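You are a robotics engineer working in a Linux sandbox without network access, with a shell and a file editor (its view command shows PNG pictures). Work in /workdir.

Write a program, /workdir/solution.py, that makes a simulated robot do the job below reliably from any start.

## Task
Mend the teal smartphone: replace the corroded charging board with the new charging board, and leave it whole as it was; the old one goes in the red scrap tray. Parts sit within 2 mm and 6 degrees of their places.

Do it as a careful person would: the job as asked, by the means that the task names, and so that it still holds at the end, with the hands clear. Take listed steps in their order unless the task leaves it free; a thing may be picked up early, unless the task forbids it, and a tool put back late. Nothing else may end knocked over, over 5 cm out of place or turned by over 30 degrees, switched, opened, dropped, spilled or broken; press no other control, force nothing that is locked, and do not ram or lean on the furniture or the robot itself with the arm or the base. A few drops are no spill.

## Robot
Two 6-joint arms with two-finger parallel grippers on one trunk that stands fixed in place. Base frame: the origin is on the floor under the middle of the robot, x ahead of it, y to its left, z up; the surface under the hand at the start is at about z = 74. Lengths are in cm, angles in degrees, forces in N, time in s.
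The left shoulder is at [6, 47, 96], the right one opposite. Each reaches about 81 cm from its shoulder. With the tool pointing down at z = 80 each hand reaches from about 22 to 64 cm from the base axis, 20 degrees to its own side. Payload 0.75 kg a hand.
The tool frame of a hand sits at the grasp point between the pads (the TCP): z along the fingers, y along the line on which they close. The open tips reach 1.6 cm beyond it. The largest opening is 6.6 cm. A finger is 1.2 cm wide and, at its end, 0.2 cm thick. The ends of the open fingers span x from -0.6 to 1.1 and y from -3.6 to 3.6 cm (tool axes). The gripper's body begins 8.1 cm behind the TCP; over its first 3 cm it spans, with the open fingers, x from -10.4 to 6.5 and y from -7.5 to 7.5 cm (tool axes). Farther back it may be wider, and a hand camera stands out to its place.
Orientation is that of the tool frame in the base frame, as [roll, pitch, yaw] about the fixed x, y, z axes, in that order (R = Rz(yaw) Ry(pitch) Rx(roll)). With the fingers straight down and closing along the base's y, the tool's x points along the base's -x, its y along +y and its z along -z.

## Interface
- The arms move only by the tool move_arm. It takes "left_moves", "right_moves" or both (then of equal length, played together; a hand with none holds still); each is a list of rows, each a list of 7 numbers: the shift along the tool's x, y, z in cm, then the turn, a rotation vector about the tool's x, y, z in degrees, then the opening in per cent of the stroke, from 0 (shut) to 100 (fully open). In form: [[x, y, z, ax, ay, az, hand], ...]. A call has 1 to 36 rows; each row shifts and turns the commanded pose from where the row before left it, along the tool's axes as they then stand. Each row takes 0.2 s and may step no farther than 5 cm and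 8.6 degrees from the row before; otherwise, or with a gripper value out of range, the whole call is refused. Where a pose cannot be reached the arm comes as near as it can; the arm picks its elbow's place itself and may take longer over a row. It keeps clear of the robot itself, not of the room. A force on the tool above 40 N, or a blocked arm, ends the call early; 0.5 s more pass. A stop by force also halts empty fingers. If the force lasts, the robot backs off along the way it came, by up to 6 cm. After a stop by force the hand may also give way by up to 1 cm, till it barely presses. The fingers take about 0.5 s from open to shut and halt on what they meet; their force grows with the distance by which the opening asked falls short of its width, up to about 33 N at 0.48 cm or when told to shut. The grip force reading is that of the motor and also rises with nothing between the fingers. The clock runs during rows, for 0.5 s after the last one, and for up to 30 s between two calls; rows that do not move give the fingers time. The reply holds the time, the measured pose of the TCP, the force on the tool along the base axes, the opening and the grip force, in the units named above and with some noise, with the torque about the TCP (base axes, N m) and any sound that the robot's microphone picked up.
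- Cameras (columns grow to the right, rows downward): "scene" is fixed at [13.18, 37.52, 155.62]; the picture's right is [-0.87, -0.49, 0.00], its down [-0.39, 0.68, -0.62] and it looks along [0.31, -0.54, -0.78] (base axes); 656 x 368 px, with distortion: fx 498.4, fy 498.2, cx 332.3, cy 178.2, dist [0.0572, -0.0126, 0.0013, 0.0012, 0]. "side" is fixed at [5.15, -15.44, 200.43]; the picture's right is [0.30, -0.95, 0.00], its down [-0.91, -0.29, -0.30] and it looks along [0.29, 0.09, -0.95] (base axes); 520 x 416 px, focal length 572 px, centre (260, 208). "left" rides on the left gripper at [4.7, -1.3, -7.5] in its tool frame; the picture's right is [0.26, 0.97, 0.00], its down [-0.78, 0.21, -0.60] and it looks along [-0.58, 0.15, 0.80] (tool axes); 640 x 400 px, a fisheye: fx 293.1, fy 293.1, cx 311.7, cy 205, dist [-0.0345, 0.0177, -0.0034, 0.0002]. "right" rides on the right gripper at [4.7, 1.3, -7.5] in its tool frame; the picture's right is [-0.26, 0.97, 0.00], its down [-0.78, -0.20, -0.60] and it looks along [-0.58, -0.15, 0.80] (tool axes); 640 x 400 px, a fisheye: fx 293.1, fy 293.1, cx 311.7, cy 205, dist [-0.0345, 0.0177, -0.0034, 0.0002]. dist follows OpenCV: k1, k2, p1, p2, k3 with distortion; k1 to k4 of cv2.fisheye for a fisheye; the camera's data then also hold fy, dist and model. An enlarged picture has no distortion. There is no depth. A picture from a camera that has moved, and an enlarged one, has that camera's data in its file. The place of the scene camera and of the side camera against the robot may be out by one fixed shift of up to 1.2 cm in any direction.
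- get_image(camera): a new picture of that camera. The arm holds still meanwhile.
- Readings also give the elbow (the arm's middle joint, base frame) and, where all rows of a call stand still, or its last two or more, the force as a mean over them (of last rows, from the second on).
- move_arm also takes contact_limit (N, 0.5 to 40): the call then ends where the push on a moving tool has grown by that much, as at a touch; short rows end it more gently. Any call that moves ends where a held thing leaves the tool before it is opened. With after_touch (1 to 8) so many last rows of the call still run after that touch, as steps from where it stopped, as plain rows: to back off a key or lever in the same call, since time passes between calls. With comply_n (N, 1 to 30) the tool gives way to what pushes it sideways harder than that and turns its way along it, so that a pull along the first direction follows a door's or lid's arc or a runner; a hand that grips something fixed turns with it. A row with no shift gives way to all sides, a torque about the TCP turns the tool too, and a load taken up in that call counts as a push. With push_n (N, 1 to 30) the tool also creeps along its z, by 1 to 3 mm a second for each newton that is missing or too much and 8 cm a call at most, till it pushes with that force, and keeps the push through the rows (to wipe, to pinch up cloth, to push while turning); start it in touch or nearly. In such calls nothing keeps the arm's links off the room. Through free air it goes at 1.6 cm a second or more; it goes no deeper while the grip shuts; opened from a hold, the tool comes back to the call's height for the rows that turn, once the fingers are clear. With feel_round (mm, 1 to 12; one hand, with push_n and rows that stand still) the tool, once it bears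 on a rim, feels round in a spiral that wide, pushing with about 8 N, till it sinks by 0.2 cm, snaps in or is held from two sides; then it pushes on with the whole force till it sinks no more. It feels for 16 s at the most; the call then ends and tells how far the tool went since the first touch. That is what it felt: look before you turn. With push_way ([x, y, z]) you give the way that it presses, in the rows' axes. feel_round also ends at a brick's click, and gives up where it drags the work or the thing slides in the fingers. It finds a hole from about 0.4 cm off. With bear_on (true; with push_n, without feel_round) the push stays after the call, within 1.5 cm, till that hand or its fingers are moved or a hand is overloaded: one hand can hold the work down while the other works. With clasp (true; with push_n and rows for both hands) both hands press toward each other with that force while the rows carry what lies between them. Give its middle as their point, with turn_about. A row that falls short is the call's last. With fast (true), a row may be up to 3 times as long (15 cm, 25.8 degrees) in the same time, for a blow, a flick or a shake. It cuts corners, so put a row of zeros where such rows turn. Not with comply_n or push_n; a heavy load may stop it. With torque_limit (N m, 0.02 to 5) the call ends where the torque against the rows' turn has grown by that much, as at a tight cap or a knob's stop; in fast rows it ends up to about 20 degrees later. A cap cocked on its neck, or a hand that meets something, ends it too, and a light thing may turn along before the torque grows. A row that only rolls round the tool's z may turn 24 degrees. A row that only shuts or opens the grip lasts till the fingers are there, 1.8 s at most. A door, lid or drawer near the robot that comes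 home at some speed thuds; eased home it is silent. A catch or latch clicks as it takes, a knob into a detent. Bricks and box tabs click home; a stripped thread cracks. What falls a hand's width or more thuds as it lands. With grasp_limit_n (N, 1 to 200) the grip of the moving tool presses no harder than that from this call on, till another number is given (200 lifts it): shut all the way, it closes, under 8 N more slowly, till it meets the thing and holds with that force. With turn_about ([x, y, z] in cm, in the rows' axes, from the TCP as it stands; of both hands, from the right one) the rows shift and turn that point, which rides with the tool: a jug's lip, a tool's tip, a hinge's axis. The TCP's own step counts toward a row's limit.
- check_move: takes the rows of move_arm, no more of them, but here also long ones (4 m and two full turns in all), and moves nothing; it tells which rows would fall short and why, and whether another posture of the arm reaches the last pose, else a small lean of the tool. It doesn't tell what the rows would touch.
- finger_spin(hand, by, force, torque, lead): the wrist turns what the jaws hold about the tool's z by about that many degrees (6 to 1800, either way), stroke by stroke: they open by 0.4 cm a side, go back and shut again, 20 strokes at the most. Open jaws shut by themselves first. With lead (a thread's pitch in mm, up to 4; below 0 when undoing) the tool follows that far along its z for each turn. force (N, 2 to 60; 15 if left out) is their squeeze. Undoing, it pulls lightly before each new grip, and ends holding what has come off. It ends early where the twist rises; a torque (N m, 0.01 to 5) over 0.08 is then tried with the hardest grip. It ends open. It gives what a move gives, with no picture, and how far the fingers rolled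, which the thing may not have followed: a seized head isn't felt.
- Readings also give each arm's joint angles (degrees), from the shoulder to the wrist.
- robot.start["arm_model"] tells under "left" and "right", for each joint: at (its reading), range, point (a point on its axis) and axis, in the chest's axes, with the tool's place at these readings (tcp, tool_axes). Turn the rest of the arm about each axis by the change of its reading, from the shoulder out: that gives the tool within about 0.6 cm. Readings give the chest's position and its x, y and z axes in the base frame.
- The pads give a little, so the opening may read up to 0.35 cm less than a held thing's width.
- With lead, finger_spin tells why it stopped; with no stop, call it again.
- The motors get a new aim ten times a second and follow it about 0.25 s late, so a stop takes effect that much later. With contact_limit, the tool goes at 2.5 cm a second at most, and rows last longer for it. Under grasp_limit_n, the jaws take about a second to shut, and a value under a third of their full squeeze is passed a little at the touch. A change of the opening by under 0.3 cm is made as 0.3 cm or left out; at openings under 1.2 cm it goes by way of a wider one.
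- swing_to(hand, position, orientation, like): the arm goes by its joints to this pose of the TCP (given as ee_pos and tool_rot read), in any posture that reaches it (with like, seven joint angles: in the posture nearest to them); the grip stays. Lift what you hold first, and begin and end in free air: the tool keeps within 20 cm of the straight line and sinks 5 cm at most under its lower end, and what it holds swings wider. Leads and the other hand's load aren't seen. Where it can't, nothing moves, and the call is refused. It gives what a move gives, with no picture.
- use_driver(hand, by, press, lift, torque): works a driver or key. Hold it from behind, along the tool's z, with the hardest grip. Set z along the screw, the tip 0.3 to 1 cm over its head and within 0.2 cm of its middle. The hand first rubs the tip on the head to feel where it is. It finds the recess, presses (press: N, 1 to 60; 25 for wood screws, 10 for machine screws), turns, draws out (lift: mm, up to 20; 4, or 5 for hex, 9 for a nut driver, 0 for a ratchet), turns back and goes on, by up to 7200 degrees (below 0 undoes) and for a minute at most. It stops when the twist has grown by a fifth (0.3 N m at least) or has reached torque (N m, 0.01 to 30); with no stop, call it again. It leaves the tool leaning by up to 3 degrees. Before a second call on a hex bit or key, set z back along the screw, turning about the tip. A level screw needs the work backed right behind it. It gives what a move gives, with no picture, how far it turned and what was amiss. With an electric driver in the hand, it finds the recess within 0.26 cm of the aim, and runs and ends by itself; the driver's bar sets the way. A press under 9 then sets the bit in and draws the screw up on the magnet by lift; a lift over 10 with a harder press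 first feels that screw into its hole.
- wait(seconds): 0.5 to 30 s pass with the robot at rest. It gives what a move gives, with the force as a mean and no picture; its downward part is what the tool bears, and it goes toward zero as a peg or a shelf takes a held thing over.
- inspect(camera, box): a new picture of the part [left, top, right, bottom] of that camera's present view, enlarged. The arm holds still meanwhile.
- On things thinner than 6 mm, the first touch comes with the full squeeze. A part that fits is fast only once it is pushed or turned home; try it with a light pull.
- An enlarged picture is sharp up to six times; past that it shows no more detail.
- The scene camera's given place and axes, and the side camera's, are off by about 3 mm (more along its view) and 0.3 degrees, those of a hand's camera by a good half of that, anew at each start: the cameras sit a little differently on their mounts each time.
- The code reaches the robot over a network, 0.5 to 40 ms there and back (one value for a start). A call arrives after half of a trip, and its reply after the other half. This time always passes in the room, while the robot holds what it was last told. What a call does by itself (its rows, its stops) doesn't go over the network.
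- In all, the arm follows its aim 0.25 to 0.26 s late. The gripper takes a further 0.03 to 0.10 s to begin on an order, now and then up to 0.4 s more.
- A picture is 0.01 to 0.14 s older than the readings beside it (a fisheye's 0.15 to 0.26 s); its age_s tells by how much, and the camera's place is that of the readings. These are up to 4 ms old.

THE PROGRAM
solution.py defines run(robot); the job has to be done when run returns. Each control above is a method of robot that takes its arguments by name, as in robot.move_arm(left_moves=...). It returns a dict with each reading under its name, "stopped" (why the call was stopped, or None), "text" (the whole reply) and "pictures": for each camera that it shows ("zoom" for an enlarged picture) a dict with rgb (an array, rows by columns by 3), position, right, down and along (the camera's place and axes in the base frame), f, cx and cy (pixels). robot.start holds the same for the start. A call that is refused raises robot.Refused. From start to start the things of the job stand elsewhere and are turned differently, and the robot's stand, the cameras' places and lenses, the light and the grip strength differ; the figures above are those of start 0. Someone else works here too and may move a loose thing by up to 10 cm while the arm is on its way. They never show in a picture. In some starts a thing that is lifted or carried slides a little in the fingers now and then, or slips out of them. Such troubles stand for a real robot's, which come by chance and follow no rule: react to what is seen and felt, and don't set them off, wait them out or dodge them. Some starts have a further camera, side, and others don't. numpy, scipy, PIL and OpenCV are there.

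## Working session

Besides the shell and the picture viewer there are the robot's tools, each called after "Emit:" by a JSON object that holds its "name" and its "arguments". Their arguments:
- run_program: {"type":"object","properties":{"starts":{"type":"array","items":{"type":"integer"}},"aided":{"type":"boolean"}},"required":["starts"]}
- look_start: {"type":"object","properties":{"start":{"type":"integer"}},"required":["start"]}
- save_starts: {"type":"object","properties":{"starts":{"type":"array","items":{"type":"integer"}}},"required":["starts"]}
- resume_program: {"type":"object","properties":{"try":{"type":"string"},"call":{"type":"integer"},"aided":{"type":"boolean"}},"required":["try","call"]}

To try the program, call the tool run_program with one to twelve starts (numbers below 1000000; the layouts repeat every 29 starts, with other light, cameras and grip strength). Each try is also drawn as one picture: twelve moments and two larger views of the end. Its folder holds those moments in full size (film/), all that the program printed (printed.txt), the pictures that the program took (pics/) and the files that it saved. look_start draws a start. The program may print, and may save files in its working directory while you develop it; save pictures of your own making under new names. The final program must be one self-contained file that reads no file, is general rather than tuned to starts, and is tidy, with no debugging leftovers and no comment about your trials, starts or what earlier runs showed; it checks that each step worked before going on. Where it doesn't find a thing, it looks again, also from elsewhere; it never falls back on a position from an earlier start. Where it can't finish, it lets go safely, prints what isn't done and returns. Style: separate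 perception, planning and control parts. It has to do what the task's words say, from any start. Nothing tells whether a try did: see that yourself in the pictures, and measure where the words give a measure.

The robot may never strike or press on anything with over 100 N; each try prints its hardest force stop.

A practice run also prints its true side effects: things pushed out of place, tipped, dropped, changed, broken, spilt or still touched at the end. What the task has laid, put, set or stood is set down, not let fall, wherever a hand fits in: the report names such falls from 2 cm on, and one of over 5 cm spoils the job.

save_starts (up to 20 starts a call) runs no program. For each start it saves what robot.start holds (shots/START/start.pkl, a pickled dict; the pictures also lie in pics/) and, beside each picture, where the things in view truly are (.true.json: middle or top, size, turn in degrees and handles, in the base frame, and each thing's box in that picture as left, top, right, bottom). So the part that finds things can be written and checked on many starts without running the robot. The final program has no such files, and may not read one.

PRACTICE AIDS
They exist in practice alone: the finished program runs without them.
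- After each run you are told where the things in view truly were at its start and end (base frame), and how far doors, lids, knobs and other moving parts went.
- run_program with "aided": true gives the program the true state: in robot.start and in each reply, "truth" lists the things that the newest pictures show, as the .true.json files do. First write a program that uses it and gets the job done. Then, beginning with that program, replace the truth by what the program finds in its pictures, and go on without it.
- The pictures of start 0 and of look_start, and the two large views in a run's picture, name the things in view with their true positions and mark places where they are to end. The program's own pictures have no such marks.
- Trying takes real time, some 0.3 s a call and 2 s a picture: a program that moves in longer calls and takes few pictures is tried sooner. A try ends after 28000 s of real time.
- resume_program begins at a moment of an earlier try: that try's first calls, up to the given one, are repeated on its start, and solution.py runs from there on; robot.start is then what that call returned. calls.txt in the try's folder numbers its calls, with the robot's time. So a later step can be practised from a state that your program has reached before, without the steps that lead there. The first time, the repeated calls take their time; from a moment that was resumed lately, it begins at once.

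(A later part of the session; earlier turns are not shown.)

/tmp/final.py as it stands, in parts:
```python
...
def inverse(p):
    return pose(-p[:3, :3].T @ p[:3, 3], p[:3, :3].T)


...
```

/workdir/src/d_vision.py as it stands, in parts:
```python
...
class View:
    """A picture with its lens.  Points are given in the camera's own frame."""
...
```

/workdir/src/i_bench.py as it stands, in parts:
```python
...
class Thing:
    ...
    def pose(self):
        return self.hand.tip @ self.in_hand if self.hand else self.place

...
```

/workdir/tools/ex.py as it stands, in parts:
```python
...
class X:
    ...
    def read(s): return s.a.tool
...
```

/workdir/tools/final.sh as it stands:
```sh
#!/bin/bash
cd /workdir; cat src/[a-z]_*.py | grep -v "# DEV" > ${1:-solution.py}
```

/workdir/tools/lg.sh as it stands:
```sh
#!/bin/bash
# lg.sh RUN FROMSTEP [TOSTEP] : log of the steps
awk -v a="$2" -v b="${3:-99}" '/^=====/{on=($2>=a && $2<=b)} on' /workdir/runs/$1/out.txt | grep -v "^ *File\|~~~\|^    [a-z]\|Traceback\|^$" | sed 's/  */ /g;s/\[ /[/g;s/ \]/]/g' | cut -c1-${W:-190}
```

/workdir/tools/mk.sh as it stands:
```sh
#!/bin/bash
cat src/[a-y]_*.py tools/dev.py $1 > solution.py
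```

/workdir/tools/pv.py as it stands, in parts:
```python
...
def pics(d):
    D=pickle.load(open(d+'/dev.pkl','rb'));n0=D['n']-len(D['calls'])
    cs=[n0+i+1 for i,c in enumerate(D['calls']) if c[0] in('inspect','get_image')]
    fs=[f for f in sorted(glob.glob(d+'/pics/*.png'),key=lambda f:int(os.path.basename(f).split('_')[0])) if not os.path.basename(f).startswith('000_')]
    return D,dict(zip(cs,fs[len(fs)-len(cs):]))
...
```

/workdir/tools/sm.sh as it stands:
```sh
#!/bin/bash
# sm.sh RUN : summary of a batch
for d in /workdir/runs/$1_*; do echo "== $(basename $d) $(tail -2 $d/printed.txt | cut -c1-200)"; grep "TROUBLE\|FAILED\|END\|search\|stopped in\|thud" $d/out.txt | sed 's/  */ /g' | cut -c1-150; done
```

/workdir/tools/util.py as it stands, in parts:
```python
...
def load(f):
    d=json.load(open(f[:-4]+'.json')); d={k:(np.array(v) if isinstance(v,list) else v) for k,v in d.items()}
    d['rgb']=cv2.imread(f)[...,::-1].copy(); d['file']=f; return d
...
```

```bash
cd /workdir && cat runs/035_start134/out.txt | sed 's/  */ /g' | grep -v "search\|fit#" | cut -c1-150 | head -60
```

```text
===== 14 fit the back cover call 451 real 0 cpu 1
453 resembles back cover 0.02
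453 TROUBLE the back cover is not where it was
483 calibrate 0.84 [-0.07 -0.23 0.09]
486 calibrate 0.91 [ 0. 0. -0.01]
 T new -5,0,0.5 y0 t0 z0.3 | battery -0.9,0,0.6 y0 t0 z0.4 | spk -5,1.6,0.8 y-2 t0 z0.4 | coil -0.8,0,0.8 y0 t0 z0.6 | frame 0,0,0.6 y0 t0 z0.0 | cabl
505 drag back cover [7. 0. 0.] | l tip [-23.43 0.71 -0.48] F [-9. 17. 12.] gap 0.0 off [1.5 0.4]
506 dragged | l tip [-17.2 0.63 -0.42] F [-19. 22. 12.] gap 0.0 off [1.2 0.1]
 T cover -18,0,-0.9 y263 t0 z-1.4
512 resembles back cover 0.9
515 resembles back cover 0.88
515 pick back cover 1.07 [ 0.1 -0. -1.05] | l tip [-17.7 1.69 -0.12] F [-4. 10. 2.] gap 6.59 off [ 0.2 -0.1]
517 touch 0.04 | l tip [-17.63 1.57 -1.4 ] F [-2. 5. 13.] gap 6.59 off [1.3 0.4]
519 eased 0.03 [0.08 0.12 0.25] | l tip [-17.58 1.66 -1.37] F [-1. 4. -4.] gap 6.59 off [-1. 0.2]
520 grip 10 0 1.4 [-0.01 -0. 0.25] | l tip [-17.71 1.59 -1.37] F [ 3. -7. -0.] gap 5.73 off [-1. 0.2]
521 lift 0.45 [-0.01 -0.03 0.6 ]
524 seat back cover [ 0.2 0. 0.23 0.19 0.05 -0.53] ~ [-0.11 -0.01 2.57]
527 seat back cover [ 0.2 0. 0.23 0.06 0.02 -0.5 ] ~ [ 0.08 -0.02 1.01]
533 seat back cover [ 0.2 0. 0.23 -0.01 0.05 -0.52] ~ [-0.07 0.11 0.41]
538 seat back cover [ 0.2 0. 0.23 -0.05 0.03 -0.51] ~ [-0.01 0.05 0.5 ] ~ [-0.01 -0.04 0.49]
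544 side 180.0 1 [-0.02 0.03 0.11] 0.04 0.1
546 side -90.0 2 [-0.05 0.02 0.12] 0.05 0.37
546 check back cover True 0.0 ~ [-0.05 0.02 0.14]
 T cover 0,0,1.1 y0 t0 z0.6 | tray 5.9,11.9,-0.3 y-22 t0 z-1.4
554 press 15 [-0.08 0.16 0.09] | l tip [0.24 0.15 1.61] F [-8. 11. 9.] gap 0.0 off [1.1 0.7]
555 bear 1.5 | l tip [0.26 0.17 1.58] F [ 4. -5. 14.] gap 0.0 off [1.9 1.3]
556 bear 2.1 | l tip [0.26 0.18 1.56] F [-8. 11. 17.] gap 0.0 off [2.5 1.5]
557 !! ['heard: snap'] None
557 bear 2.7 | l tip [0.25 0.14 1.46] F [-1. 1. 20.] gap 0.0 off [3. 1.7]
557 pressed [-0.08 0.14 -0.05]
 T cover 0,0,0.9 y0 t0 z0.5
END call 558 real 189
```

```bash
cd /workdir && echo '{}' > dev.json && tools/final.sh && cp solution.py /tmp/final_036.py && python3 -c "import solution"
```

```text
(no output)
```

Emit:
{"name": "run_program", "arguments": {"starts": [143,144]}}

```text
start 143: the program ran to its end; ended at 978 s after 868 calls; force stops 0; side effects: none; picture: runs/036_start143/film.png
truly, at the start (base frame, cm): new charging board middle [43.0, 8.0, 75.3], turned -90.0 degrees; smartphone frame middle [48.8, -4.5, 76.0], turned -90.0 degrees; teal back cover middle [48.8, -4.5, 76.3], turned -90.0 degrees; scrap top [53.5, 9.5, 74.4], turned -90.0 degrees; display module middle [45.5, -31.2, 75.3], turned -90.0 degrees; earpiece capsule middle [45.5, -37.3, 75.3], turned -90.0 degrees; round loudspeaker middle [56.0, -31.2, 75.4], turned -90.0 degrees; grey chassis middle [58.0, -39.0, 75.7], turned -90.0 degrees; rubber keypad middle [45.5, -48.0, 75.4], turned -90.0 degrees; smartphone leaflet middle [74.5, -8.6, 87.3], turned -84.0 degrees; front housing middle [58.0, -48.0, 75.6], turned -90.0 degrees; red scrap tray middle [53.5, 9.5, 75.1], turned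 -90.0 degrees
truly, at the end (base frame, cm): new charging board middle [43.8, -4.5, 75.9], turned -90.0 degrees; white battery middle [47.9, -4.5, 76.0], turned -90.0 degrees; square loudspeaker middle [43.8, -3.0, 76.2], turned -90.0 degrees; charging coil middle [48.0, -4.5, 76.2], turned -90.0 degrees; smartphone frame middle [48.8, -4.5, 76.0], turned -90.0 degrees; amber link cable middle [47.8, -5.3, 75.9], turned -90.0 degrees; connector guard middle [43.8, -5.1, 76.4], turned -89.0 degrees; teal back cover middle [48.8, -4.5, 76.3], turned -90.0 degrees; corroded charging board middle [55.0, 11.3, 74.6], turned 180.0 degrees; scrap top [53.5, 9.5, 74.4], turned -90.0 degrees; earpiece capsule middle [45.5, -37.3, 75.3], turned -90.0 degrees; white torch lamp middle [45.5, -42.0, 75.4], turned -90.0 degrees; display module middle [45.5, -31.2, 75.3], turned -90.0 degrees; rubber keypad middle [45.5, -48.0, 75.4], turned -90.0 degrees; round loudspeaker middle [56.0, -31.2, 75.4], turned -90.0 degrees; grey chassis middle [58.0, -39.0, 75.7], turned -90.0 degrees
The new charging board is in, the phone is closed, and the old board lies in the scrap tray.

start 144: the program ran to its end; ended at 684 s after 590 calls; force stops 0; side effects: none; picture: runs/036_start144/film.png
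truly, at the start (base frame, cm): new charging board middle [38.0, 8.0, 75.3], turned -90.0 degrees; smartphone frame middle [43.8, -4.5, 76.0], turned -90.0 degrees; teal back cover middle [43.8, -4.5, 76.3], turned -90.0 degrees; scrap top [49.6, 5.0, 74.4], turned -179.0 degrees; red scrap tray middle [49.6, 5.0, 75.1], turned -179.0 degrees; display module middle [40.5, -31.2, 75.3], turned -90.0 degrees; earpiece capsule middle [40.5, -37.3, 75.3], turned -90.0 degrees; round loudspeaker middle [51.0, -31.2, 75.4], turned -90.0 degrees; white torch lamp middle [40.5, -42.0, 75.4], turned -90.0 degrees; smartphone leaflet middle [72.6, -7.3, 87.3], turned -80.0 degrees; grey chassis middle [53.0, -39.0, 75.7], turned -90.0 degrees
truly, at the end (base frame, cm): new charging board middle [38.8, -4.5, 75.9], turned -91.0 degrees; white battery middle [42.9, -4.5, 76.0], turned -90.0 degrees; square loudspeaker middle [38.8, -3.0, 76.2], turned -90.0 degrees; charging coil middle [43.0, -4.6, 76.2], turned -89.0 degrees; smartphone frame middle [43.8, -4.5, 76.0], turned -90.0 degrees; amber link cable middle [42.8, -5.3, 75.9], turned -90.0 degrees; connector guard middle [38.8, -5.1, 76.4], turned -90.0 degrees; teal back cover middle [43.8, -4.5, 76.3], turned -90.0 degrees; corroded charging board middle [49.7, 6.0, 74.6], turned -151.0 degrees; scrap top [49.6, 5.0, 74.4], turned -179.0 degrees; earpiece capsule middle [40.5, -37.3, 75.3], turned -90.0 degrees; white torch lamp middle [40.5, -42.0, 75.4], turned -90.0 degrees; display module middle [40.5, -31.2, 75.3], turned -90.0 degrees; rubber keypad middle [40.5, -48.0, 75.4], turned -90.0 degrees; round loudspeaker middle [51.0, -31.2, 75.4], turned -90.0 degrees; grey chassis middle [53.0, -39.0, 75.7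], turned -90.0 degrees
The new charging board is in, the phone is closed, and the old board lies in the scrap tray.
```

```bash
cd /workdir && tools/mk.sh && cat > tools/ok.py <<'E'
"""ok.py RUN : last truth of each try"""
import pickle,glob,sys,numpy as np
G={'new charging board':(-5,0,75.9),'white battery':(-.9,0,76.0),'square loudspeaker':(-5,1.55,76.2),'charging coil':(-.8,0,76.2),'amber link cable':(-1,-.8,75.9),'connector guard':(-5,-.55,76.4),'teal back cover':(0,0,76.3)}
for d in sorted(glob.glob('/workdir/runs/'+sys.argv[1]+'_*')):
    D=pickle.load(open(d+'/dev.pkl','rb'));o=np.r_[D['origin'][:2],0]
    bad=[f"{n} {(np.array(D['truth'][n][1]['centre'])-o-g).round(2)}" for n,g in G.items() if n in D['truth'] and (np.abs(np.array(D['truth'][n][1]['centre'])-o-g)>[.16,.16,.06]).any()]
    print(d[-8:],D['n'],bad or 'ok')
E
```

```text
(no output)
```

Emit:
{"name": "run_program", "arguments": {"starts": [136,145,146,147,148,149,150,151,152,153], "aided": true}}

```text
start 136: the program ran to its end; ended at 576 s after 516 calls; force stops 0; side effects: none; picture: runs/037_start136/film.png
truly, at the start (base frame, cm): new charging board middle [48.0, -2.0, 75.3], turned -90.0 degrees; smartphone frame middle [53.8, -14.5, 76.0], turned -90.0 degrees; teal back cover middle [53.8, -14.5, 76.3], turned -90.0 degrees; scrap top [57.2, -2.6, 74.4], turned 174.0 degrees; display module middle [50.5, -41.2, 75.3], turned -90.0 degrees; red scrap tray middle [57.2, -2.6, 75.1], turned 174.0 degrees; earpiece capsule middle [50.5, -47.3, 75.3], turned -90.0 degrees; round loudspeaker middle [61.0, -41.2, 75.4], turned -90.0 degrees; white torch lamp middle [50.5, -52.0, 75.4], turned -90.0 degrees; grey chassis middle [63.0, -49.0, 75.7],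 turned -90.0 degrees
truly, at the end (base frame, cm): new charging board middle [48.8, -14.5, 75.9], turned -90.0 degrees; smartphone frame middle [53.8, -14.5, 76.0], turned -90.0 degrees; teal back cover middle [53.8, -14.5, 76.3], turned -90.0 degrees; corroded charging board middle [56.3, -1.9, 74.6], turned -97.0 degrees; scrap top [57.3, -2.7, 74.4], turned 175.0 degrees; display module middle [50.5, -41.2, 75.3], turned -90.0 degrees; earpiece capsule middle [50.5, -47.3, 75.3], turned -90.0 degrees; white torch lamp middle [50.5, -52.0, 75.4], turned -90.0 degrees; rubber keypad middle [50.5, -58.0, 75.4], turned -90.0 degrees; round loudspeaker middle [61.0, -41.2, 75.4], turned -90.0 degrees; grey chassis middle [63.0, -49.0, 75.7], turned -90.0 degrees; front housing middle [63.0, -58.0, 75.6], turned -90.0 degrees

start 145: the program ran to its end; ended at 954 s after 876 calls; force stops 0; side effects: none; picture: runs/037_start145/film.png
truly, at the start (base frame, cm): new charging board middle [43.0, 8.0, 75.3], turned -90.0 degrees; smartphone frame middle [48.8, -4.5, 76.0], turned -90.0 degrees; teal back cover middle [48.8, -4.5, 76.3], turned -90.0 degrees; scrap top [34.6, -7.0, 74.4], turned -84.0 degrees; display module middle [45.5, -31.2, 75.3], turned -90.0 degrees; earpiece capsule middle [45.5, -37.3, 75.3], turned -90.0 degrees; red scrap tray middle [34.6, -7.0, 75.1], turned -84.0 degrees; round loudspeaker middle [56.0, -31.2, 75.4], turned -90.0 degrees; white torch lamp middle [45.5, -42.0, 75.4], turned -90.0 degrees; grey chassis middle [58.0, -39.0, 75.7], turned -90.0 degrees; rubber keypad middle [45.5, -48.0, 75.4], turned -90.0 degrees; front housing middle [58.0, -48.0, 75.6], turned -90.0 degrees; smartphone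 leaflet middle [72.4, -6.9, 87.3], turned -93.0 degrees
truly, at the end (base frame, cm): new charging board middle [43.8, -4.5, 75.9], turned -91.0 degrees; smartphone frame middle [48.8, -4.5, 76.0], turned -90.0 degrees; teal back cover middle [48.8, -4.5, 76.3], turned -90.0 degrees; corroded charging board middle [34.6, -6.9, 74.6], turned -90.0 degrees; scrap top [34.6, -7.0, 74.4], turned -84.0 degrees; earpiece capsule middle [45.5, -37.3, 75.3], turned -90.0 degrees; white torch lamp middle [45.5, -42.0, 75.4], turned -90.0 degrees; display module middle [45.5, -31.2, 75.3], turned -90.0 degrees; rubber keypad middle [45.5, -48.0, 75.4], turned -90.0 degrees; round loudspeaker middle [56.0, -31.2, 75.4], turned -90.0 degrees; grey chassis middle [58.0, -39.0, 75.7], turned -90.0 degrees; front housing middle [58.0, -48.0, 75.6], turned -90.0 degrees; red scrap tray middle [34.6, -7.0, 75.1], turned -84.0 degrees; green main board middle [58.0, -68.0, 75.3], turned -90.0 degrees

start 146: the program ran to its end; ended at 780 s after 578 calls; force stops 0; side effects: none; picture: runs/037_start146/film.png
truly, at the start (base frame, cm): new charging board middle [38.0, 18.0, 75.3], turned -90.0 degrees; smartphone frame middle [43.8, 5.5, 76.0], turned -90.0 degrees; teal back cover middle [43.8, 5.5, 76.3], turned -90.0 degrees; scrap top [48.5, 19.5, 74.4], turned -90.0 degrees; red scrap tray middle [48.5, 19.5, 75.1], turned -90.0 degrees; display module middle [40.5, -21.2, 75.3], turned -90.0 degrees; earpiece capsule middle [40.5, -27.3, 75.3], turned -90.0 degrees; round loudspeaker middle [51.0, -21.2, 75.4], turned -90.0 degrees; white torch lamp middle [40.5, -32.0, 75.4], turned -90.0 degrees
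truly, at the end (base frame, cm): new charging board middle [38.8, 5.5, 75.9], turned -90.0 degrees; white battery middle [42.9, 5.5, 76.0], turned -90.0 degrees; smartphone frame middle [43.8, 5.5, 75.9], turned -90.0 degrees; amber link cable middle [42.8, 4.7, 75.9], turned -90.0 degrees; connector guard middle [38.8, 4.9, 76.4], turned -90.0 degrees; teal back cover middle [43.8, 5.5, 76.3], turned -90.0 degrees; corroded charging board middle [48.3, 19.5, 74.6], turned -90.0 degrees; scrap top [48.5, 19.5, 74.4], turned -90.0 degrees; rubber keypad middle [40.5, -38.0, 75.4], turned -90.0 degrees; white torch lamp middle [40.5, -32.0, 75.4], turned -90.0 degrees; earpiece capsule middle [40.5, -27.3, 75.3], turned -90.0 degrees; display module middle [40.5, -21.2, 75.3], turned -90.0 degrees; front housing middle [53.0, -38.0, 75.6], turned -90.0 degrees; grey chassis middle [53.0, -29.0, 75.7], turned -90.0 degrees; red scrap tray middle [48.5, 19.5, 75.1], turned -90.0 degrees; round loudspeaker middle [51.0, -21.2, 75.4], turned -90.0 degrees

start 147: the program ran to its end; ended at 690 s after 622 calls; force stops 0; side effects: none; picture: runs/037_start147/film.png
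truly, at the start (base frame, cm): new charging board middle [38.0, 13.0, 75.3], turned -90.0 degrees; smartphone frame middle [43.8, 0.5, 76.0], turned -90.0 degrees; teal back cover middle [43.8, 0.5, 76.3], turned -90.0 degrees; scrap top [48.5, 14.5, 74.4], turned -90.0 degrees; red scrap tray middle [48.5, 14.5, 75.1], turned -90.0 degrees; display module middle [40.5, -26.2, 75.3], turned -90.0 degrees; earpiece capsule middle [40.5, -32.3, 75.3], turned -90.0 degrees; round loudspeaker middle [51.0, -26.2, 75.4], turned -90.0 degrees; white torch lamp middle [40.5, -37.0, 75.4], turned -90.0 degrees
truly, at the end (base frame, cm): new charging board middle [38.8, 0.5, 75.9], turned -90.0 degrees; white battery middle [42.9, 0.5, 76.0], turned -90.0 degrees; square loudspeaker middle [38.8, 2.0, 76.2], turned -90.0 degrees; charging coil middle [43.0, 0.5, 76.2], turned -90.0 degrees; smartphone frame middle [43.8, 0.5, 76.0], turned -90.0 degrees; amber link cable middle [42.8, -0.3, 75.9], turned -91.0 degrees; connector guard middle [38.8, -0.1, 76.4], turned -90.0 degrees; teal back cover middle [43.8, 0.5, 76.3], turned -90.0 degrees; corroded charging board middle [48.3, 14.7, 74.6], turned -90.0 degrees; scrap top [48.5, 14.5, 74.4], turned -90.0 degrees; white torch lamp middle [40.5, -37.0, 75.4], turned -90.0 degrees; earpiece capsule middle [40.5, -32.3, 75.3], turned -90.0 degrees; rubber keypad middle [40.5, -43.0, 75.4], turned -90.0 degrees; display module middle [40.5, -26.2, 75.3], turned -90.0 degrees; grey chassis middle [53.0, -34.0, 75.7], turned -90.0 degrees; round loudspeaker middle [51.0, -26.2, 75.4], turned -90.0 degrees

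start 148: the program ran to its end; ended at 611 s after 532 calls; force stops 0; side effects: none; picture: runs/037_start148/film.png
truly, at the start (base frame, cm): new charging board middle [43.0, 3.0, 75.3], turned -90.0 degrees; smartphone frame middle [48.8, -9.5, 76.0], turned -90.0 degrees; teal back cover middle [48.8, -9.5, 76.3], turned -90.0 degrees; scrap top [53.5, 4.5, 74.4], turned -90.0 degrees; display module middle [45.5, -36.2, 75.3], turned -90.0 degrees; earpiece capsule middle [45.5, -42.3, 75.3], turned -90.0 degrees; round loudspeaker middle [56.0, -36.2, 75.4], turned -90.0 degrees; white torch lamp middle [45.5, -47.0, 75.4], turned -90.0 degrees; grey chassis middle [58.0, -44.0, 75.7], turned -90.0 degrees; rubber keypad middle [45.5, -53.0, 75.4], turned -90.0 degrees; red scrap tray middle [53.5, 4.5, 75.1], turned -90.0 degrees; front housing middle [58.0, -53.0, 75.6], turned -90.0 degrees; smartphone leaflet middle [77.2, -13.9, 87.3], turned -77.0 degrees
truly, at the end (base frame, cm): new charging board middle [43.8, -9.5, 75.9], turned -90.0 degrees; white battery middle [47.9, -9.5, 76.0], turned -90.0 degrees; square loudspeaker middle [43.8, -7.9, 76.2], turned -90.0 degrees; charging coil middle [48.0, -9.5, 76.2], turned -90.0 degrees; smartphone frame middle [48.8, -9.5, 76.0], turned -90.0 degrees; amber link cable middle [47.8, -10.3, 75.9], turned -90.0 degrees; connector guard middle [43.8, -10.0, 76.4], turned -90.0 degrees; teal back cover middle [48.8, -9.5, 76.3], turned -90.0 degrees; corroded charging board middle [55.2, 6.3, 74.6], turned -120.0 degrees; scrap top [53.6, 4.4, 74.4], turned -90.0 degrees; display module middle [45.5, -36.2, 75.3], turned -90.0 degrees; earpiece capsule middle [45.5, -42.3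, 75.3], turned -90.0 degrees; white torch lamp middle [45.5, -47.0, 75.4], turned -90.0 degrees; rubber keypad middle [45.5, -53.0, 75.4], turned -90.0 degrees; round loudspeaker middle [56.0, -36.2, 75.4], turned -90.0 degrees; grey chassis middle [58.0, -44.0, 75.7], turned -90.0 degrees

start 149: the program ran to its end; ended at 550 s after 475 calls; force stops 0; side effects: none; picture: runs/037_start149/film.png
truly, at the start (base frame, cm): new charging board middle [38.0, 8.0, 75.3], turned -90.0 degrees; smartphone frame middle [43.8, -4.5, 76.0], turned -90.0 degrees; teal back cover middle [43.8, -4.5, 76.3], turned -90.0 degrees; scrap top [30.1, 4.9, 74.4], turned 100.0 degrees; red scrap tray middle [30.1, 4.9, 75.1], turned 100.0 degrees; display module middle [40.5, -31.2, 75.3], turned -90.0 degrees; earpiece capsule middle [40.5, -37.3, 75.3], turned -90.0 degrees; smartphone leaflet middle [70.7, -6.4, 87.3], turned -85.0 degrees
truly, at the end (base frame, cm): new charging board middle [38.8, -4.5, 75.9], turned -90.0 degrees; smartphone frame middle [43.8, -4.5, 76.0], turned -90.0 degrees; teal back cover middle [43.8, -4.5, 76.3], turned -90.0 degrees; corroded charging board middle [30.3, 4.6, 74.6], turned -91.0 degrees; scrap top [30.1, 4.9, 74.4], turned 100.0 degrees; earpiece capsule middle [40.5, -37.3, 75.3], turned -90.0 degrees; white torch lamp middle [40.5, -42.0, 75.4], turned -90.0 degrees; display module middle [40.5, -31.2, 75.3], turned -90.0 degrees; rubber keypad middle [40.5, -48.0, 75.4], turned -90.0 degrees; round loudspeaker middle [51.0, -31.2, 75.4], turned -90.0 degrees; grey chassis middle [53.0, -39.0, 75.7], turned -90.0 degrees; front housing middle [53.0, -48.0, 75.6], turned -90.0 degrees; red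 scrap tray middle [30.1, 4.9, 75.1], turned 100.0 degrees; green main board middle [53.0, -68.0, 75.3], turned -90.0 degrees

start 150: the program ran to its end; ended at 695 s after 613 calls; force stops 0; side effects: none; picture: runs/037_start150/film.png
truly, at the start (base frame, cm): new charging board middle [43.0, 8.0, 75.3], turned -90.0 degrees; smartphone frame middle [48.8, -4.5, 76.0], turned -90.0 degrees; teal back cover middle [48.8, -4.5, 76.3], turned -90.0 degrees; scrap top [53.5, 9.5, 74.4], turned -90.0 degrees; display module middle [45.5, -31.2, 75.3], turned -90.0 degrees; earpiece capsule middle [45.5, -37.3, 75.3], turned -90.0 degrees; round loudspeaker middle [56.0, -31.2, 75.4], turned -90.0 degrees; white torch lamp middle [45.5, -42.0, 75.4], turned -90.0 degrees; grey chassis middle [58.0, -39.0, 75.7], turned -90.0 degrees; rubber keypad middle [45.5, -48.0, 75.4], turned -90.0 degrees; red scrap tray middle [53.5, 9.5, 75.1], turned -90.0 degrees; smartphone leaflet middle [73.9, -4.7, 87.3], turned -88.0 degrees; front housing middle [58.0, -48.0, 75.6], turned -90.0 degrees
truly, at the end (base frame, cm): new charging board middle [43.8, -4.5, 75.9], turned -90.0 degrees; white battery middle [47.9, -4.6, 76.0], turned -90.0 degrees; square loudspeaker middle [43.8, -3.0, 76.2], turned -90.0 degrees; charging coil middle [48.0, -4.5, 76.2], turned -90.0 degrees; smartphone frame middle [48.8, -4.5, 76.0], turned -90.0 degrees; amber link cable middle [47.8, -5.3, 75.9], turned -90.0 degrees; connector guard middle [43.8, -5.1, 76.4], turned -90.0 degrees; teal back cover middle [48.8, -4.5, 76.3], turned -90.0 degrees; corroded charging board middle [52.6, 11.5, 74.6], turned -90.0 degrees; scrap top [53.5, 9.5, 74.4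], turned -90.0 degrees; earpiece capsule middle [45.5, -37.3, 75.3], turned -90.0 degrees; white torch lamp middle [45.5, -42.0, 75.4], turned -90.0 degrees; display module middle [45.5, -31.2, 75.3], turned -90.0 degrees; rubber keypad middle [45.5, -48.0, 75.4], turned -90.0 degrees; round loudspeaker middle [56.0, -31.2, 75.4], turned -90.0 degrees; grey chassis middle [58.0, -39.0, 75.7], turned -90.0 degrees

start 151: the program ran to its end; ended at 526 s after 461 calls; force stops 0; side effects: none; picture: runs/037_start151/film.png
truly, at the start (base frame, cm): new charging board middle [43.0, 18.0, 75.3], turned -90.0 degrees; smartphone frame middle [48.8, 5.5, 76.0], turned -90.0 degrees; teal back cover middle [48.8, 5.5, 76.3], turned -90.0 degrees; scrap top [53.5, 19.5, 74.4], turned -90.0 degrees; display module middle [45.5, -21.2, 75.3], turned -90.0 degrees; red scrap tray middle [53.5, 19.5, 75.1], turned -90.0 degrees; earpiece capsule middle [45.5, -27.3, 75.3], turned -90.0 degrees; round loudspeaker middle [56.0, -21.2, 75.4], turned -90.0 degrees; white torch lamp middle [45.5, -32.0, 75.4], turned -90.0 degrees; grey chassis middle [58.0, -29.0, 75.7], turned -90.0 degrees; rubber keypad middle [45.5, -38.0, 75.4], turned -90.0 degrees; smartphone leaflet middle [74.3, 4.4, 87.3], turned -89.0 degrees
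truly, at the end (base frame, cm): new charging board middle [43.8, 5.5, 75.9], turned -90.0 degrees; white battery middle [47.9, 5.5, 76.0], turned -90.0 degrees; square loudspeaker middle [43.8, 7.1, 76.2], turned -90.0 degrees; charging coil middle [48.0, 5.5, 76.2], turned -90.0 degrees; smartphone frame middle [48.8, 5.5, 76.0], turned -90.0 degrees; amber link cable middle [47.9, 4.7, 75.9], turned -90.0 degrees; connector guard middle [43.8, 4.9, 76.4], turned -93.0 degrees; teal back cover middle [48.8, 5.5, 76.3], turned -90.0 degrees; corroded charging board middle [53.3, 19.6, 74.6], turned -90.0 degrees; scrap top [53.5, 19.5, 74.4], turned -90.0 degrees; rubber keypad middle [45.5, -38.0, 75.4], turned -90.0 degrees; white torch lamp middle [45.5, -32.0, 75.4], turned -90.0 degrees; earpiece capsule middle [45.5, -27.3, 75.3], turned -90.0 degrees; display module middle [45.5, -21.2, 75.3], turned -90.0 degrees; front housing middle [58.0, -38.0, 75.6], turned -90.0 degrees; grey chassis middle [58.0, -29.0, 75.7], turned -90.0 degrees

start 152: the program ran to its end; ended at 649 s after 580 calls; force stops 0; side effects: none; picture: runs/037_start152/film.png
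truly, at the start (base frame, cm): new charging board middle [38.0, 8.0, 75.3], turned -90.0 degrees; smartphone frame middle [43.8, -4.5, 76.0], turned -90.0 degrees; teal back cover middle [43.8, -4.5, 76.3], turned -90.0 degrees; scrap top [48.5, 9.5, 74.4], turned -90.0 degrees; red scrap tray middle [48.5, 9.5, 75.1], turned -90.0 degrees; display module middle [40.5, -31.2, 75.3], turned -90.0 degrees; earpiece capsule middle [40.5, -37.3, 75.3], turned -90.0 degrees; round loudspeaker middle [51.0, -31.2, 75.4], turned -90.0 degrees; white torch lamp middle [40.5, -42.0, 75.4], turned -90.0 degrees; grey chassis middle [53.0, -39.0, 75.7], turned -90.0 degrees; rubber keypad middle [40.5, -48.0, 75.4], turned -90.0 degrees; smartphone leaflet middle [72.4, -6.8, 87.3], turned -88.0 degrees
truly, at the end (base frame, cm): new charging board middle [38.8, -4.5, 75.9], turned -90.0 degrees; white battery middle [42.9, -4.5, 76.0], turned -90.0 degrees; square loudspeaker middle [38.8, -3.0, 76.2], turned -89.0 degrees; charging coil middle [43.0, -4.5, 76.2], turned -90.0 degrees; smartphone frame middle [43.8, -4.5, 76.0], turned -90.0 degrees; amber link cable middle [42.8, -5.3, 75.9], turned -90.0 degrees; connector guard middle [38.8, -5.0, 76.4], turned -89.0 degrees; teal back cover middle [43.8, -4.5, 76.3], turned -90.0 degrees; corroded charging board middle [48.5, 9.6, 74.6], turned -119.0 degrees; scrap top [48.5, 9.5, 74.4], turned -90.0 degrees; earpiece capsule middle [40.5, -37.3, 75.3], turned -90.0 degrees; white torch lamp middle [40.5, -42.0, 75.4], turned -90.0 degrees; display module middle [40.5, -31.2, 75.3], turned -90.0 degrees; rubber keypad middle [40.5, -48.0, 75.4], turned -90.0 degrees; round loudspeaker middle [51.0, -31.2, 75.4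], turned -90.0 degrees; grey chassis middle [53.0, -39.0, 75.7], turned -90.0 degrees

start 153: the program ran to its end; ended at 566 s after 493 calls; force stops 0; side effects: none; picture: runs/037_start153/film.png
truly, at the start (base frame, cm): new charging board middle [43.0, -2.0, 75.3], turned -90.0 degrees; smartphone frame middle [48.8, -14.5, 76.0], turned -90.0 degrees; teal back cover middle [48.8, -14.5, 76.3], turned -90.0 degrees; scrap top [53.5, -0.5, 74.4], turned -90.0 degrees; red scrap tray middle [53.5, -0.5, 75.1], turned -90.0 degrees; display module middle [45.5, -41.2, 75.3], turned -90.0 degrees; earpiece capsule middle [45.5, -47.3, 75.3], turned -90.0 degrees; round loudspeaker middle [56.0, -41.2, 75.4], turned -90.0 degrees; white torch lamp middle [45.5, -52.0, 75.4], turned -90.0 degrees
truly, at the end (base frame, cm): new charging board middle [43.8, -14.5, 75.9], turned -90.0 degrees; smartphone frame middle [48.8, -14.5, 76.0], turned -90.0 degrees; teal back cover middle [48.8, -14.5, 76.3], turned -90.0 degrees; scrap top [53.5, -0.5, 74.4], turned -90.0 degrees; display module middle [45.5, -41.2, 75.3], turned -90.0 degrees; earpiece capsule middle [45.5, -47.3, 75.3], turned -90.0 degrees; round loudspeaker middle [56.0, -41.2, 75.4], turned -90.0 degrees; rubber keypad middle [45.5, -58.0, 75.4], turned -90.0 degrees; grey chassis middle [58.0, -49.0, 75.7], turned -90.0 degrees; front housing middle [58.0, -58.0, 75.6], turned -90.0 degrees; smartphone leaflet middle [72.3, -15.0, 87.3], turned -93.0 degrees
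```

```bash
cd /workdir; tools/sm.sh 037 | grep -v search; python3 tools/ok.py 037
```

```text
== 037_start136 
END call 513 real 1005
== 037_start145 
185 TROUBLE the fingers did not close on the corroded board
523 TROUBLE the connector guard cannot be lined up with its seat
611 TROUBLE the connector guard cannot be lined up with its seat
706 TROUBLE the connector guard did not drop into its seat
END call 873 real 1582
== 037_start146 
346 TROUBLE the connector guard is not where it was
388 TROUBLE the connector guard is not to be seen
427 TROUBLE the connector guard is not to be seen
END call 575 real 1366
== 037_start147 
129 TROUBLE the fingers did not close on the battery
524 TROUBLE the charging coil did not drop into its seat
END call 619 real 1205
== 037_start148 
END call 529 real 1082
== 037_start149 
END call 472 real 918
== 037_start150 
68 TROUBLE the fingers did not close on the connector guard
414 TROUBLE the loudspeaker did not drop into its seat
END call 610 real 1157
== 037_start151 
END call 458 real 893
== 037_start152 
END call 577 real 1150
== 037_start153 
227 TROUBLE the link cable is not where it was
238 TROUBLE the link cable is not where it was
END call 490 real 957
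start136 516 ok
start145 876 ok
start146 578 ok
start147 622 ok
start148 532 ok
start149 475 ok
start150 613 ok
start151 461 ok
start152 580 ok
start153 493 ok
```

```bash
cd /workdir && W=150 tools/lg.sh 037_start145 12 12 | grep -v "fit#.*HOLDER\|fit#.*FRAME\|resembles\|lift" | head -90
```

```text
===== 12 fit the connector guard call 443 real 821 cpu 46
450 pick connector guard 0.73 [-0.03 0.09 -0.63] | r tip [-23.27 2.46 -0.61] F [5. 10. -5.] gap 3.08 off [-1.4 0.3]
453 touch 0.02 | r tip [-23.32 2.2 -1.29] F [-6. -15. 14.] gap 3.05 off [1.3 0.3]
455 eased 0.04 [0.03 -0.2 0.04] | r tip [-23.32 2.18 -1.26] F [1. 4. -6.] gap 3.08 off [-1.4 0.3]
456 grip 0 0 1.4 [0.02 -0.19 0.03] | r tip [-23.31 2.2 -1.24] F [-1. -1. -0.] gap 1.57 off [-1.4 0.3]
460 slide -0.03
461 seat connector guard [0.07 0.02 0.03 0. 0.11 0.14] ~ [-0.33 -0.21 1.51]
464 seat connector guard [0.07 0.01 0.03 0.01 0.11 0.01] ~ [-0.02 -0.05 0.82]
466 seat connector guard [0.07 0.01 0.03 0.02 0.11 -0.09] ~ [-0.06 -0.18 0.26]
472 seat connector guard [0.07 0.01 0.03 0.02 0.11 -0.13] ~ [0.03 -0.17 0.28]
478 seat connector guard [0.07 0.01 0.03 0.03 0.12 -0.18] ~ [-0.04 -0.19 0.22]
480 seat connector guard [0.07 0.01 0.03 0.03 0.12 -0.2] ~ [-0.04 -0.23 0.24]
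482 seat connector guard [0.07 0.01 0.03 0.04 0.12 -0.15] ~ [-0.05 -0.22 0.75]
488 seat connector guard [0.07 0.01 0.03 0.04 0.13 -0.23] ~ [0.02 -0.24 0.37]
491 seat connector guard [0.07 0.01 0.03 0.05 0.13 -0.26] ~ [-0. -0.22 0.39]
497 seat connector guard [0.07 0.01 0.03 0.05 0.13 -0.21] ~ [-0.07 -0.2 0.21]
503 seat connector guard [0.08 0.01 0.03 0.06 0.14 -0.23] ~ [-0.05 -0.18 0.34]
505 seat connector guard [0.07 0.01 0.03 0.06 0.14 -0.23] ~ [0.03 -0.17 0.63]
511 seat connector guard [0.07 0.01 0.03 0.07 0.14 -0.25] ~ [0.02 -0.18 0.37]
514 seat connector guard [0.07 0.01 0.03 0.07 0.14 -0.26] ~ [0.01 -0.21 0.37]
520 seat connector guard [0.07 0.01 0.03 0.08 0.14 -0.24] ~ [0.04 -0.27 0.39]
523 TROUBLE the connector guard cannot be lined up with its seat
524 spot connector guard [-20.25 7.5 -1.2] 90.0 1
526 spot check connector guard 925 0 0
530 set connector guard 0.07 | r tip [-20.3 7.33 -1.27] F [-2. -4. 10.] gap 1.57 off [1.2 -0.1]
535 lies connector guard [-20.28 7.26 -1.15] 90.2 0.0
540 pick connector guard 0.73 [0.06 -0.05 -0.68] | r tip [-20.34 7.24 -0.56] F [0. 1. 2.] gap 3.17 off [-0.4 0.4]
542 touch -0.05 | r tip [-20.38 7.14 -1.38] F [-1. -4. 10.] gap 3.17 off [0.9 0.2]
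544 eased 0.08 [0.18 -0.2 -0.] | r tip [-20.39 7.08 -1.3] F [1. 2. -5.] gap 3.17 off [-1.5 0.4]
545 grip 0 0 1.4 [0.17 -0.17 0.07] | r tip [-20.38 7.11 -1.37] F [10. 20. -0.] gap 1.57 off [-1.5 0.3]
550 slide 0.03
551 seat connector guard [0.17 0. 0.07 0.01 0.14 -0.02] ~ [-0.21 -0.26 1.47]
553 seat connector guard [0.17 0. 0.07 0.01 0.14 -0.17] ~ [-0.08 -0.16 0.73]
555 seat connector guard [0.17 0. 0.07 0.02 0.12 -0.24] ~ [0.03 -0.2 0.33]
560 seat connector guard [0.17 0. 0.07 0.03 0.11 -0.33] ~ [0.02 -0.2 0.3]
566 seat connector guard [0.17 0. 0.07 0.03 0.09 -0.37] ~ [-0.05 -0.24 0.32]
572 seat connector guard [0.17 0. 0.07 0.04 0.08 -0.39] ~ [0.09 -0.15 0.34]
574 seat connector guard [0.17 0. 0.07 0.04 0.06 -0.28] ~ [-0.07 -0.24 0.7]
580 seat connector guard [0.16 0. 0.07 0.05 0.05 -0.18] ~ [-0.05 -0.34 0.27]
586 seat connector guard [0.17 0. 0.07 0.06 0.04 -0.34] ~ [0.13 -0.17 0.4]
590 seat connector guard [0.16 0. 0.07 0.06 0.03 -0.41] ~ [0.03 -0.17 0.39]
592 seat connector guard [0.17 0. 0.07 0.07 0.02 -0.44] ~ [-0.04 -0.23 0.35]
594 seat connector guard [0.17 0. 0.07 0.08 0.02 -0.4] ~ [-0.05 -0.16 0.71]
600 seat connector guard [0.16 0. 0.07 0.08 0.01 -0.44] ~ [0.02 -0.17 0.4]
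603 seat connector guard [0.17 0. 0.07 0.09 -0.01 -0.39] ~ [0.03 -0.18 0.36]
609 seat connector guard [0.16 0. 0.07 0.09 -0.02 -0.36] ~ [-0.13 -0.22 0.28]
611 TROUBLE the connector guard cannot be lined up with its seat
612 spot connector guard [-20.25 7.5 -1.2] 90.0 1
614 spot check connector guard 925 0 0
618 set connector guard 0.07 | r tip [-20.36 7.46 -1.32] F [-7. -16. 14.] gap 1.57 off [1.5 -0.]
623 lies connector guard [-20.18 7.45 -1.14] 90.31 0.0
628 pick connector guard 0.73 [-0.01 0.01 -0.78] | r tip [-20.17 7.45 -0.52] F [-4. -7. 3.] gap 3.17 off [-0. 0.6]
632 touch 0.02 | r tip [-20.21 7.5 -1.36] F [-3. -2. 9.] gap 3.15 off [0.9 0.3]
634 eased 0.01 [0.06 0.05 0.07] | r tip [-20.23 7.49 -1.36] F [4. 9. -3.] gap 3.17 off [-1.8 0.5]
635 grip 0 0 1.4 [0.03 0.08 0.03] | r tip [-20.2 7.52 -1.31] F [4. 11. 0.] gap 1.57 off [-1.7 0.4]
640 slide 0.07
641 seat connector guard [0.03 -0.01 0.03 0. 0.17 -0.13] ~ [-0.09 -0.16 1.67]
644 seat connector guard [0.03 -0.01 0.03 0. 0.14 -0.15] ~ [-0.12 -0.33 0.59]
650 seat connector guard [0.03 -0.01 0.03 0. 0.12 -0.29] ~ [-0.06 -0.24 0.43]
656 seat connector guard [0.03 -0.01 0.03 0. 0.09 -0.33] ~ [-0.03 -0.05 0.33] ~ [-0.02 0.15 0.32]
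659 seat connector guard [0.03 -0.01 0.03 0.01 0.06 -0.38] ~ [-0.04 -0.21 0.36]
661 seat connector guard [0.03 -0.01 0.03 0.01 0.03 -0.37] ~ [-0.01 -0.22 0.37]
664 seat connector guard [0.03 -0.01 0.03 0.01 0.01 -0.35] ~ [-0.02 -0.19 0.59]
670 seat connector guard [0.03 -0.01 0.03 0.01 -0.02 -0.43] ~ [-0.03 -0.06 0.35] ~ [-0.1 -0.16 0.32]
676 seat connector guard [0.03 -0.01 0.03 0.01 -0.05 -0.42] ~ [0.02 -0.23 0.36]
678 seat connector guard [0.03 -0.01 0.03 0.01 -0.08 -0.4] ~ [0.01 -0.19 0.2]
681 seat connector guard [0.03 -0.01 0.03 0.02 -0.1 -0.41] ~ [-0. -0.21 0.3]
683 seat connector guard [0.03 -0.01 0.03 0.02 -0.13 -0.35] ~ [-0.09 -0.3 0.62]
687 seat connector guard [0.03 -0.01 0.03 0.02 -0.15 -0.41] ~ [0.01 -0.19 0.37]
692 seat connector guard [0.03 -0.01 0.03 0.02 -0.18 -0.42] ~ [-0. -0.24 0.41]
698 seat connector guard [0.03 -0.01 0.03 0.02 -0.2 -0.43] ~ [-0. -0.04 0.33] ~ [-0.08 -0.02 0.35]
704 side 90.0 1 [-0.09 -0.31 0.] 0.5 0.01
706 side 180.0 2 [-0. -0.27 0.] 0.54 0.02
706 check connector guard True 0.0 ~ [-0.11 -0.26 0.12]
 T guard -5.1,-0.8,1.1 y0 t0 z0.9
706 TROUBLE the connector guard did not drop into its seat
712 pick connector guard 0.73 [-0.18 0. -0.72] | r tip [-5.07 -1.01 1.72] F [6. 6. 5.] gap 2.27 off [0.2 0.4]
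714 pick connector guard 0.73 [-0.2 -0.07 -0.68] | r tip [-5.14 -1.02 1.68] F [12. 13. -2.] gap 2.27 off [-1.1 0.3]
718 pick connector guard 0.0 [-0.19 0.03 -0.11] | r tip [-5.04 -1.02 1.11] F [-16. -15. 1.] gap 2.27 off [-0.3 0.4]
722 pick connector guard 0.0 [-0.19 0.04 -0.09] | r tip [-5.03 -1.01 1.09] F [-4. -5. 2.] gap 2.27 off [-0.2 0.5]
725 pick connector guard 0.0 [-0.19 -0.15 0.09] | r tip [-5.23 -1.02 0.91] F [-4. -4. -6.] gap 2.27 off [-1.6 0.1]
727 pick connector guard 0.0 [-0.17 -0.08 0.03] | r tip [-5.15 -0.99 0.97] F [3. 5. -2.] gap 2.27 off [-1.1 -0.]
729 grip 0 0 0.6 [0.01 0.1 -0.08] | r tip [-4.97 -0.81 1.08] F [8. 9. 0.] gap 1.57 off [-1. 0.3]
733 slide 0.07
734 seat connector guard [-0.17 -0. -0.08 0. 0.26 -0.01] ~ [-0.15 -0.08 1.33]
736 seat connector guard [-0.17 -0. -0.08 0. 0.24 -0.26] ~ [0.01 -0.13 0.74]
742 seat connector guard [-0.17 -0. -0.08 0.01 0.22 -0.33] ~ [0.07 -0.15 0.35]
744 seat connector guard [-0.17 -0. -0.08 0.01 0.21 -0.37] ~ [-0.01 -0.24 0.34]
750 seat connector guard [-0.17 -0. -0.08 0.01 0.19 -0.41] ~ [0.01 -0.13 0.3]
754 seat connector guard [-0.17 -0. -0.08 0.01 0.18 -0.44] ~ [-0.01 -0.14 0.33]
```

```bash
cd /workdir && cat /tmp/a2.py; python3 /tmp/a2.py 037_start145 465 492
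```

```text
import pickle,glob,numpy as np,sys,re
np.set_printoptions(precision=2,suppress=True,linewidth=200)
D=pickle.load(open('/workdir/runs/'+sys.argv[1]+'/dev.pkl','rb'));a,b=map(int,sys.argv[2:4])
for m in D['moves']:
    if a<=m['n']<=b:
        r=D['calls'][m['n']-1][2];s=m['side']
        print(m['n'],'want',m['path'][-1]-m['q'],'got',m['got']-m['q'],'off',m['off'][:4],'aim-q',(m['aim']-m['got'])[:4],'p',np.array(r[s+'_ee_pos']),m['F'].round(0))
465 want [ 0.    0.38  0.22 -0.32 -0.37 -0.07] got [-0.03  0.48  0.15 -0.12 -0.34 -0.  ] off [ 0.01 -0.06  0.42  0.33] aim-q [0.05 0.27 0.63 0.05] p [43.49 -5.1  78.31] [-1.  1.  5.]
467 want [ 0.01  0.03 -0.07 -0.11 -0.02 -0.16] got [ 0.05 -0.01  0.21 -0.02 -0.48 -0.05] off [ 0.03 -0.11  0.45  0.23] aim-q [-0.01 -0.67  0.07  0.08] p [43.5  -5.03 78.22] [-6. -6. -2.]
468 want [-0.02 -0.04 -0.13 -0.15  0.3  -0.07] got [ 0.01  0.   -0.06 -0.07  0.14  0.04] off [ 0.   -0.09  0.31  0.18] aim-q [-0.06 -1.44  0.1   0.04] p [43.5  -5.05 78.25] [ 3.  5. -6.]
469 want [-0.03 -0.02 -0.11 -0.09  0.2  -0.1 ] got [-0.01  0.01 -0.03 -0.43  0.34  0.05] off [-0.01 -0.11  0.28  0.15] aim-q [-0.06 -1.22  0.06  0.42] p [43.54 -5.23 78.25] [-0.  1. -4.]
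470 want [-0.01 -0.01 -0.12  0.32 -0.09 -0.14] got [ 0.   -0.09 -0.25 -0.03  0.06  0.02] off [-0.02 -0.13  0.24  0.31] aim-q [-0.04 -0.99  0.23  0.75] p [43.64 -5.13 78.46] [-6. -6. -1.]
471 want [-0.01  0.13  0.02  0.34 -0.03 -0.15] got [ 0.01  0.3  -0.28  0.25  0.18 -0.08] off [-0.02 -0.09  0.3   0.49] aim-q [-0.05 -0.09  0.63  0.66] p [43.57 -5.07 78.31] [-17. -19.   2.]
473 want [-0.03 -0.01 -0.02  0.1   0.13 -0.13] got [-0.01 -0.01 -0.14  0.18  0.42 -0.08] off [-0.03 -0.17  0.45  0.54] aim-q [-0.09 -1.15  0.56  0.51] p [43.49 -5.09 78.39] [-7. -6. -3.]
474 want [-0.03  0.05  0.02 -0.05 -0.19 -0.07] got [-0.    0.04 -0.07 -0.04 -0.39  0.01] off [-0.04 -0.17  0.52  0.5 ] aim-q [-0.11 -0.49  0.64  0.44] p [43.61 -4.98 78.39] [-2. -2.  1.]
475 want [-0.03  0.03  0.06 -0.02  0.24 -0.08] got [-0.01  0.02  0.25  0.18  0.   -0.08] off [-0.05 -0.16  0.56  0.49] aim-q [-0.1  -0.69  0.46  0.28] p [43.48 -5.05 78.25] [10. 13. -1.]
476 want [-0.03 -0.05 -0.06 -0.17  0.09 -0.02] got [-0.02 -0.1  -0.12 -0.28  0.52 -0.01] off [-0.06 -0.15  0.47  0.39] aim-q [-0.1  -1.52  0.47  0.43] p [43.5  -5.19 78.4 ] [ 9. 11. -3.]
477 want [-0.01  0.07  0.01  0.11 -0.37 -0.01] got [-0.01  0.02  0.23  0.2  -0.62 -0.09] off [-0.06 -0.13  0.5   0.44] aim-q [-0.06 -0.24  0.28  0.42] p [43.52 -5.09 78.27] [-2. -0.  1.]
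479 want [ 0.   -0.07 -0.07 -0.02  0.18  0.02] got [-0.04  0.   -0.06  0.01  0.21 -0.04] off [-0.06 -0.1   0.39  0.4 ] aim-q [-0.02 -1.73  0.27  0.36] p [43.52 -5.14 78.3 ] [ 6.  8. -5.]
481 want [ 0.01 -0.36 -0.25  0.    0.6   0.03] got [-0.02 -0.58  0.08  0.07  0.42 -0.04] off [ 0.   -0.13  0.38  0.39] aim-q [ 0.05 -2.12 -0.15  0.32] p [43.51 -5.15 78.82] [ 2.  3. -8.]
483 want [ 0.01  0.37  0.14 -0.07 -0.7   0.07] got [ 0.01  0.32  0.24 -0.11 -1.05  0.04] off [ 0.02 -0.02  0.21  0.36] aim-q [0.04 0.45 0.26 0.36] p [43.63 -5.07 78.39] [3. 4. 5.]
484 want [ 0.01  0.04 -0.05  0.04  0.3   0.03] got [-0.07  0.   -0.03  0.1   0.23 -0.1 ] off [0.02 0.   0.17 0.38] aim-q [ 0.11 -0.48  0.1   0.34] p [43.61 -5.14 78.4 ] [ 3.  5. -2.]
485 want [ 0.04  0.05 -0.05  0.03  0.1   0.07] got [ 0.02  0.04 -0.06 -0.07  0.1   0.05] off [0.06 0.02 0.16 0.35] aim-q [ 0.13 -0.35  0.1   0.47] p [43.6  -5.15 78.39] [ 5.  5. -0.]
486 want [ 0.03  0.04 -0.05  0.07  0.06  0.05] got [-0.03 -0.06  0.09  0.08  0.03 -0.06] off [0.07 0.02 0.16 0.4 ] aim-q [ 0.17 -0.34 -0.07  0.42] p [43.57 -5.18 78.4 ] [-13. -13.  -0.]
487 want [ 0.04  0.06 -0.07  0.02 -0.05  0.08] got [ 0.03 -0.01  0.   -0.08 -0.06  0.07] off [0.1  0.07 0.09 0.39] aim-q [ 0.17 -0.16 -0.06  0.51] p [43.58 -5.16 78.41] [ -8. -11.   1.]
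489 want [ 0.04  0.07 -0.05  0.1  -0.01 -0.03] got [ 0.02  0.04 -0.11 -0.    0.06  0.02] off [0.1  0.11 0.06 0.44] aim-q [ 0.18 -0.06  0.04  0.61] p [43.58 -5.13 78.42] [-8. -9.  2.]
490 want [ 0.03  0.07 -0.03  0.08  0.02 -0.03] got [ 0.    0.05 -0.14  0.01  0.23  0.  ] off [0.11 0.12 0.09 0.5 ] aim-q [ 0.17 -0.08  0.17  0.61] p [43.56 -5.14 78.44] [-14. -16.   1.]
492 want [ 0.03  0.08 -0.01  0.07 -0.09 -0.06] got [ 0.04 -0.03 -0.21 -0.03 -0.04  0.05] off [0.12 0.13 0.14 0.53] aim-q [0.15 0.09 0.36 0.67] p [43.63 -5.02 78.58] [-7. -9.  3.]
```

```bash
cd /workdir && cat > /tmp/b8.py <<'E'
exec(open('/workdir/tools/pv.py').read().split("if __name__")[0])
d='/workdir/runs/'+sys.argv[1];D,F=pics(d)
last=None
for i,c in enumerate(D['calls']):
    n=i+1
    if int(sys.argv[2])<=n<=int(sys.argv[3]):
        r=c[2]
        if c[0]=='move_arm':
            s='right' if 'right_moves' in c[1] else 'left'
            last=pose(r[s+'_ee_pos'],Rotation.from_euler('xyz',r[s+'_tool_rot'],degrees=True).as_matrix())
            print(n,'move',last[:3,3],r['time_s'])
        elif n in F and last is not None:
            v=View(load(F[n]));print(n,'cam in tool',(inverse(last)@v.pose)[:3,3],r.get('time_s'),[k for k in r if 'pos' in k])
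E
python3 /tmp/b8.py 037_start145 464 482;python3 /tmp/b8.py 037_start145 330 345 | grep cam
```

```text
465 move [43.49 -5.1  78.31] 526.6
466 cam in tool [ 4.623  1.155 -7.368] None []
467 move [43.5  -5.03 78.22] 528.1
468 move [43.5  -5.05 78.25] 529.3
469 move [43.54 -5.23 78.25] 530.4
470 move [43.64 -5.13 78.46] 531.7
471 move [43.57 -5.07 78.31] 532.8
472 cam in tool [ 4.613  1.175 -7.39 ] None []
473 move [43.49 -5.09 78.39] 534.3
474 move [43.61 -4.98 78.39] 535.4
475 move [43.48 -5.05 78.25] 536.5
476 move [43.5  -5.19 78.4 ] 537.6
477 move [43.52 -5.09 78.27] 538.8
478 cam in tool [ 4.614  1.147 -7.416] None []
479 move [43.52 -5.14 78.3 ] 540.3
480 cam in tool [ 4.611  1.144 -7.416] None []
481 move [43.51 -5.15 78.82] 541.8
482 cam in tool [ 4.625  1.174 -7.398] None []
336 cam in tool [ 4.818  1.146 -7.393] None []
340 cam in tool [ 4.843  1.142 -7.42 ] None []
```

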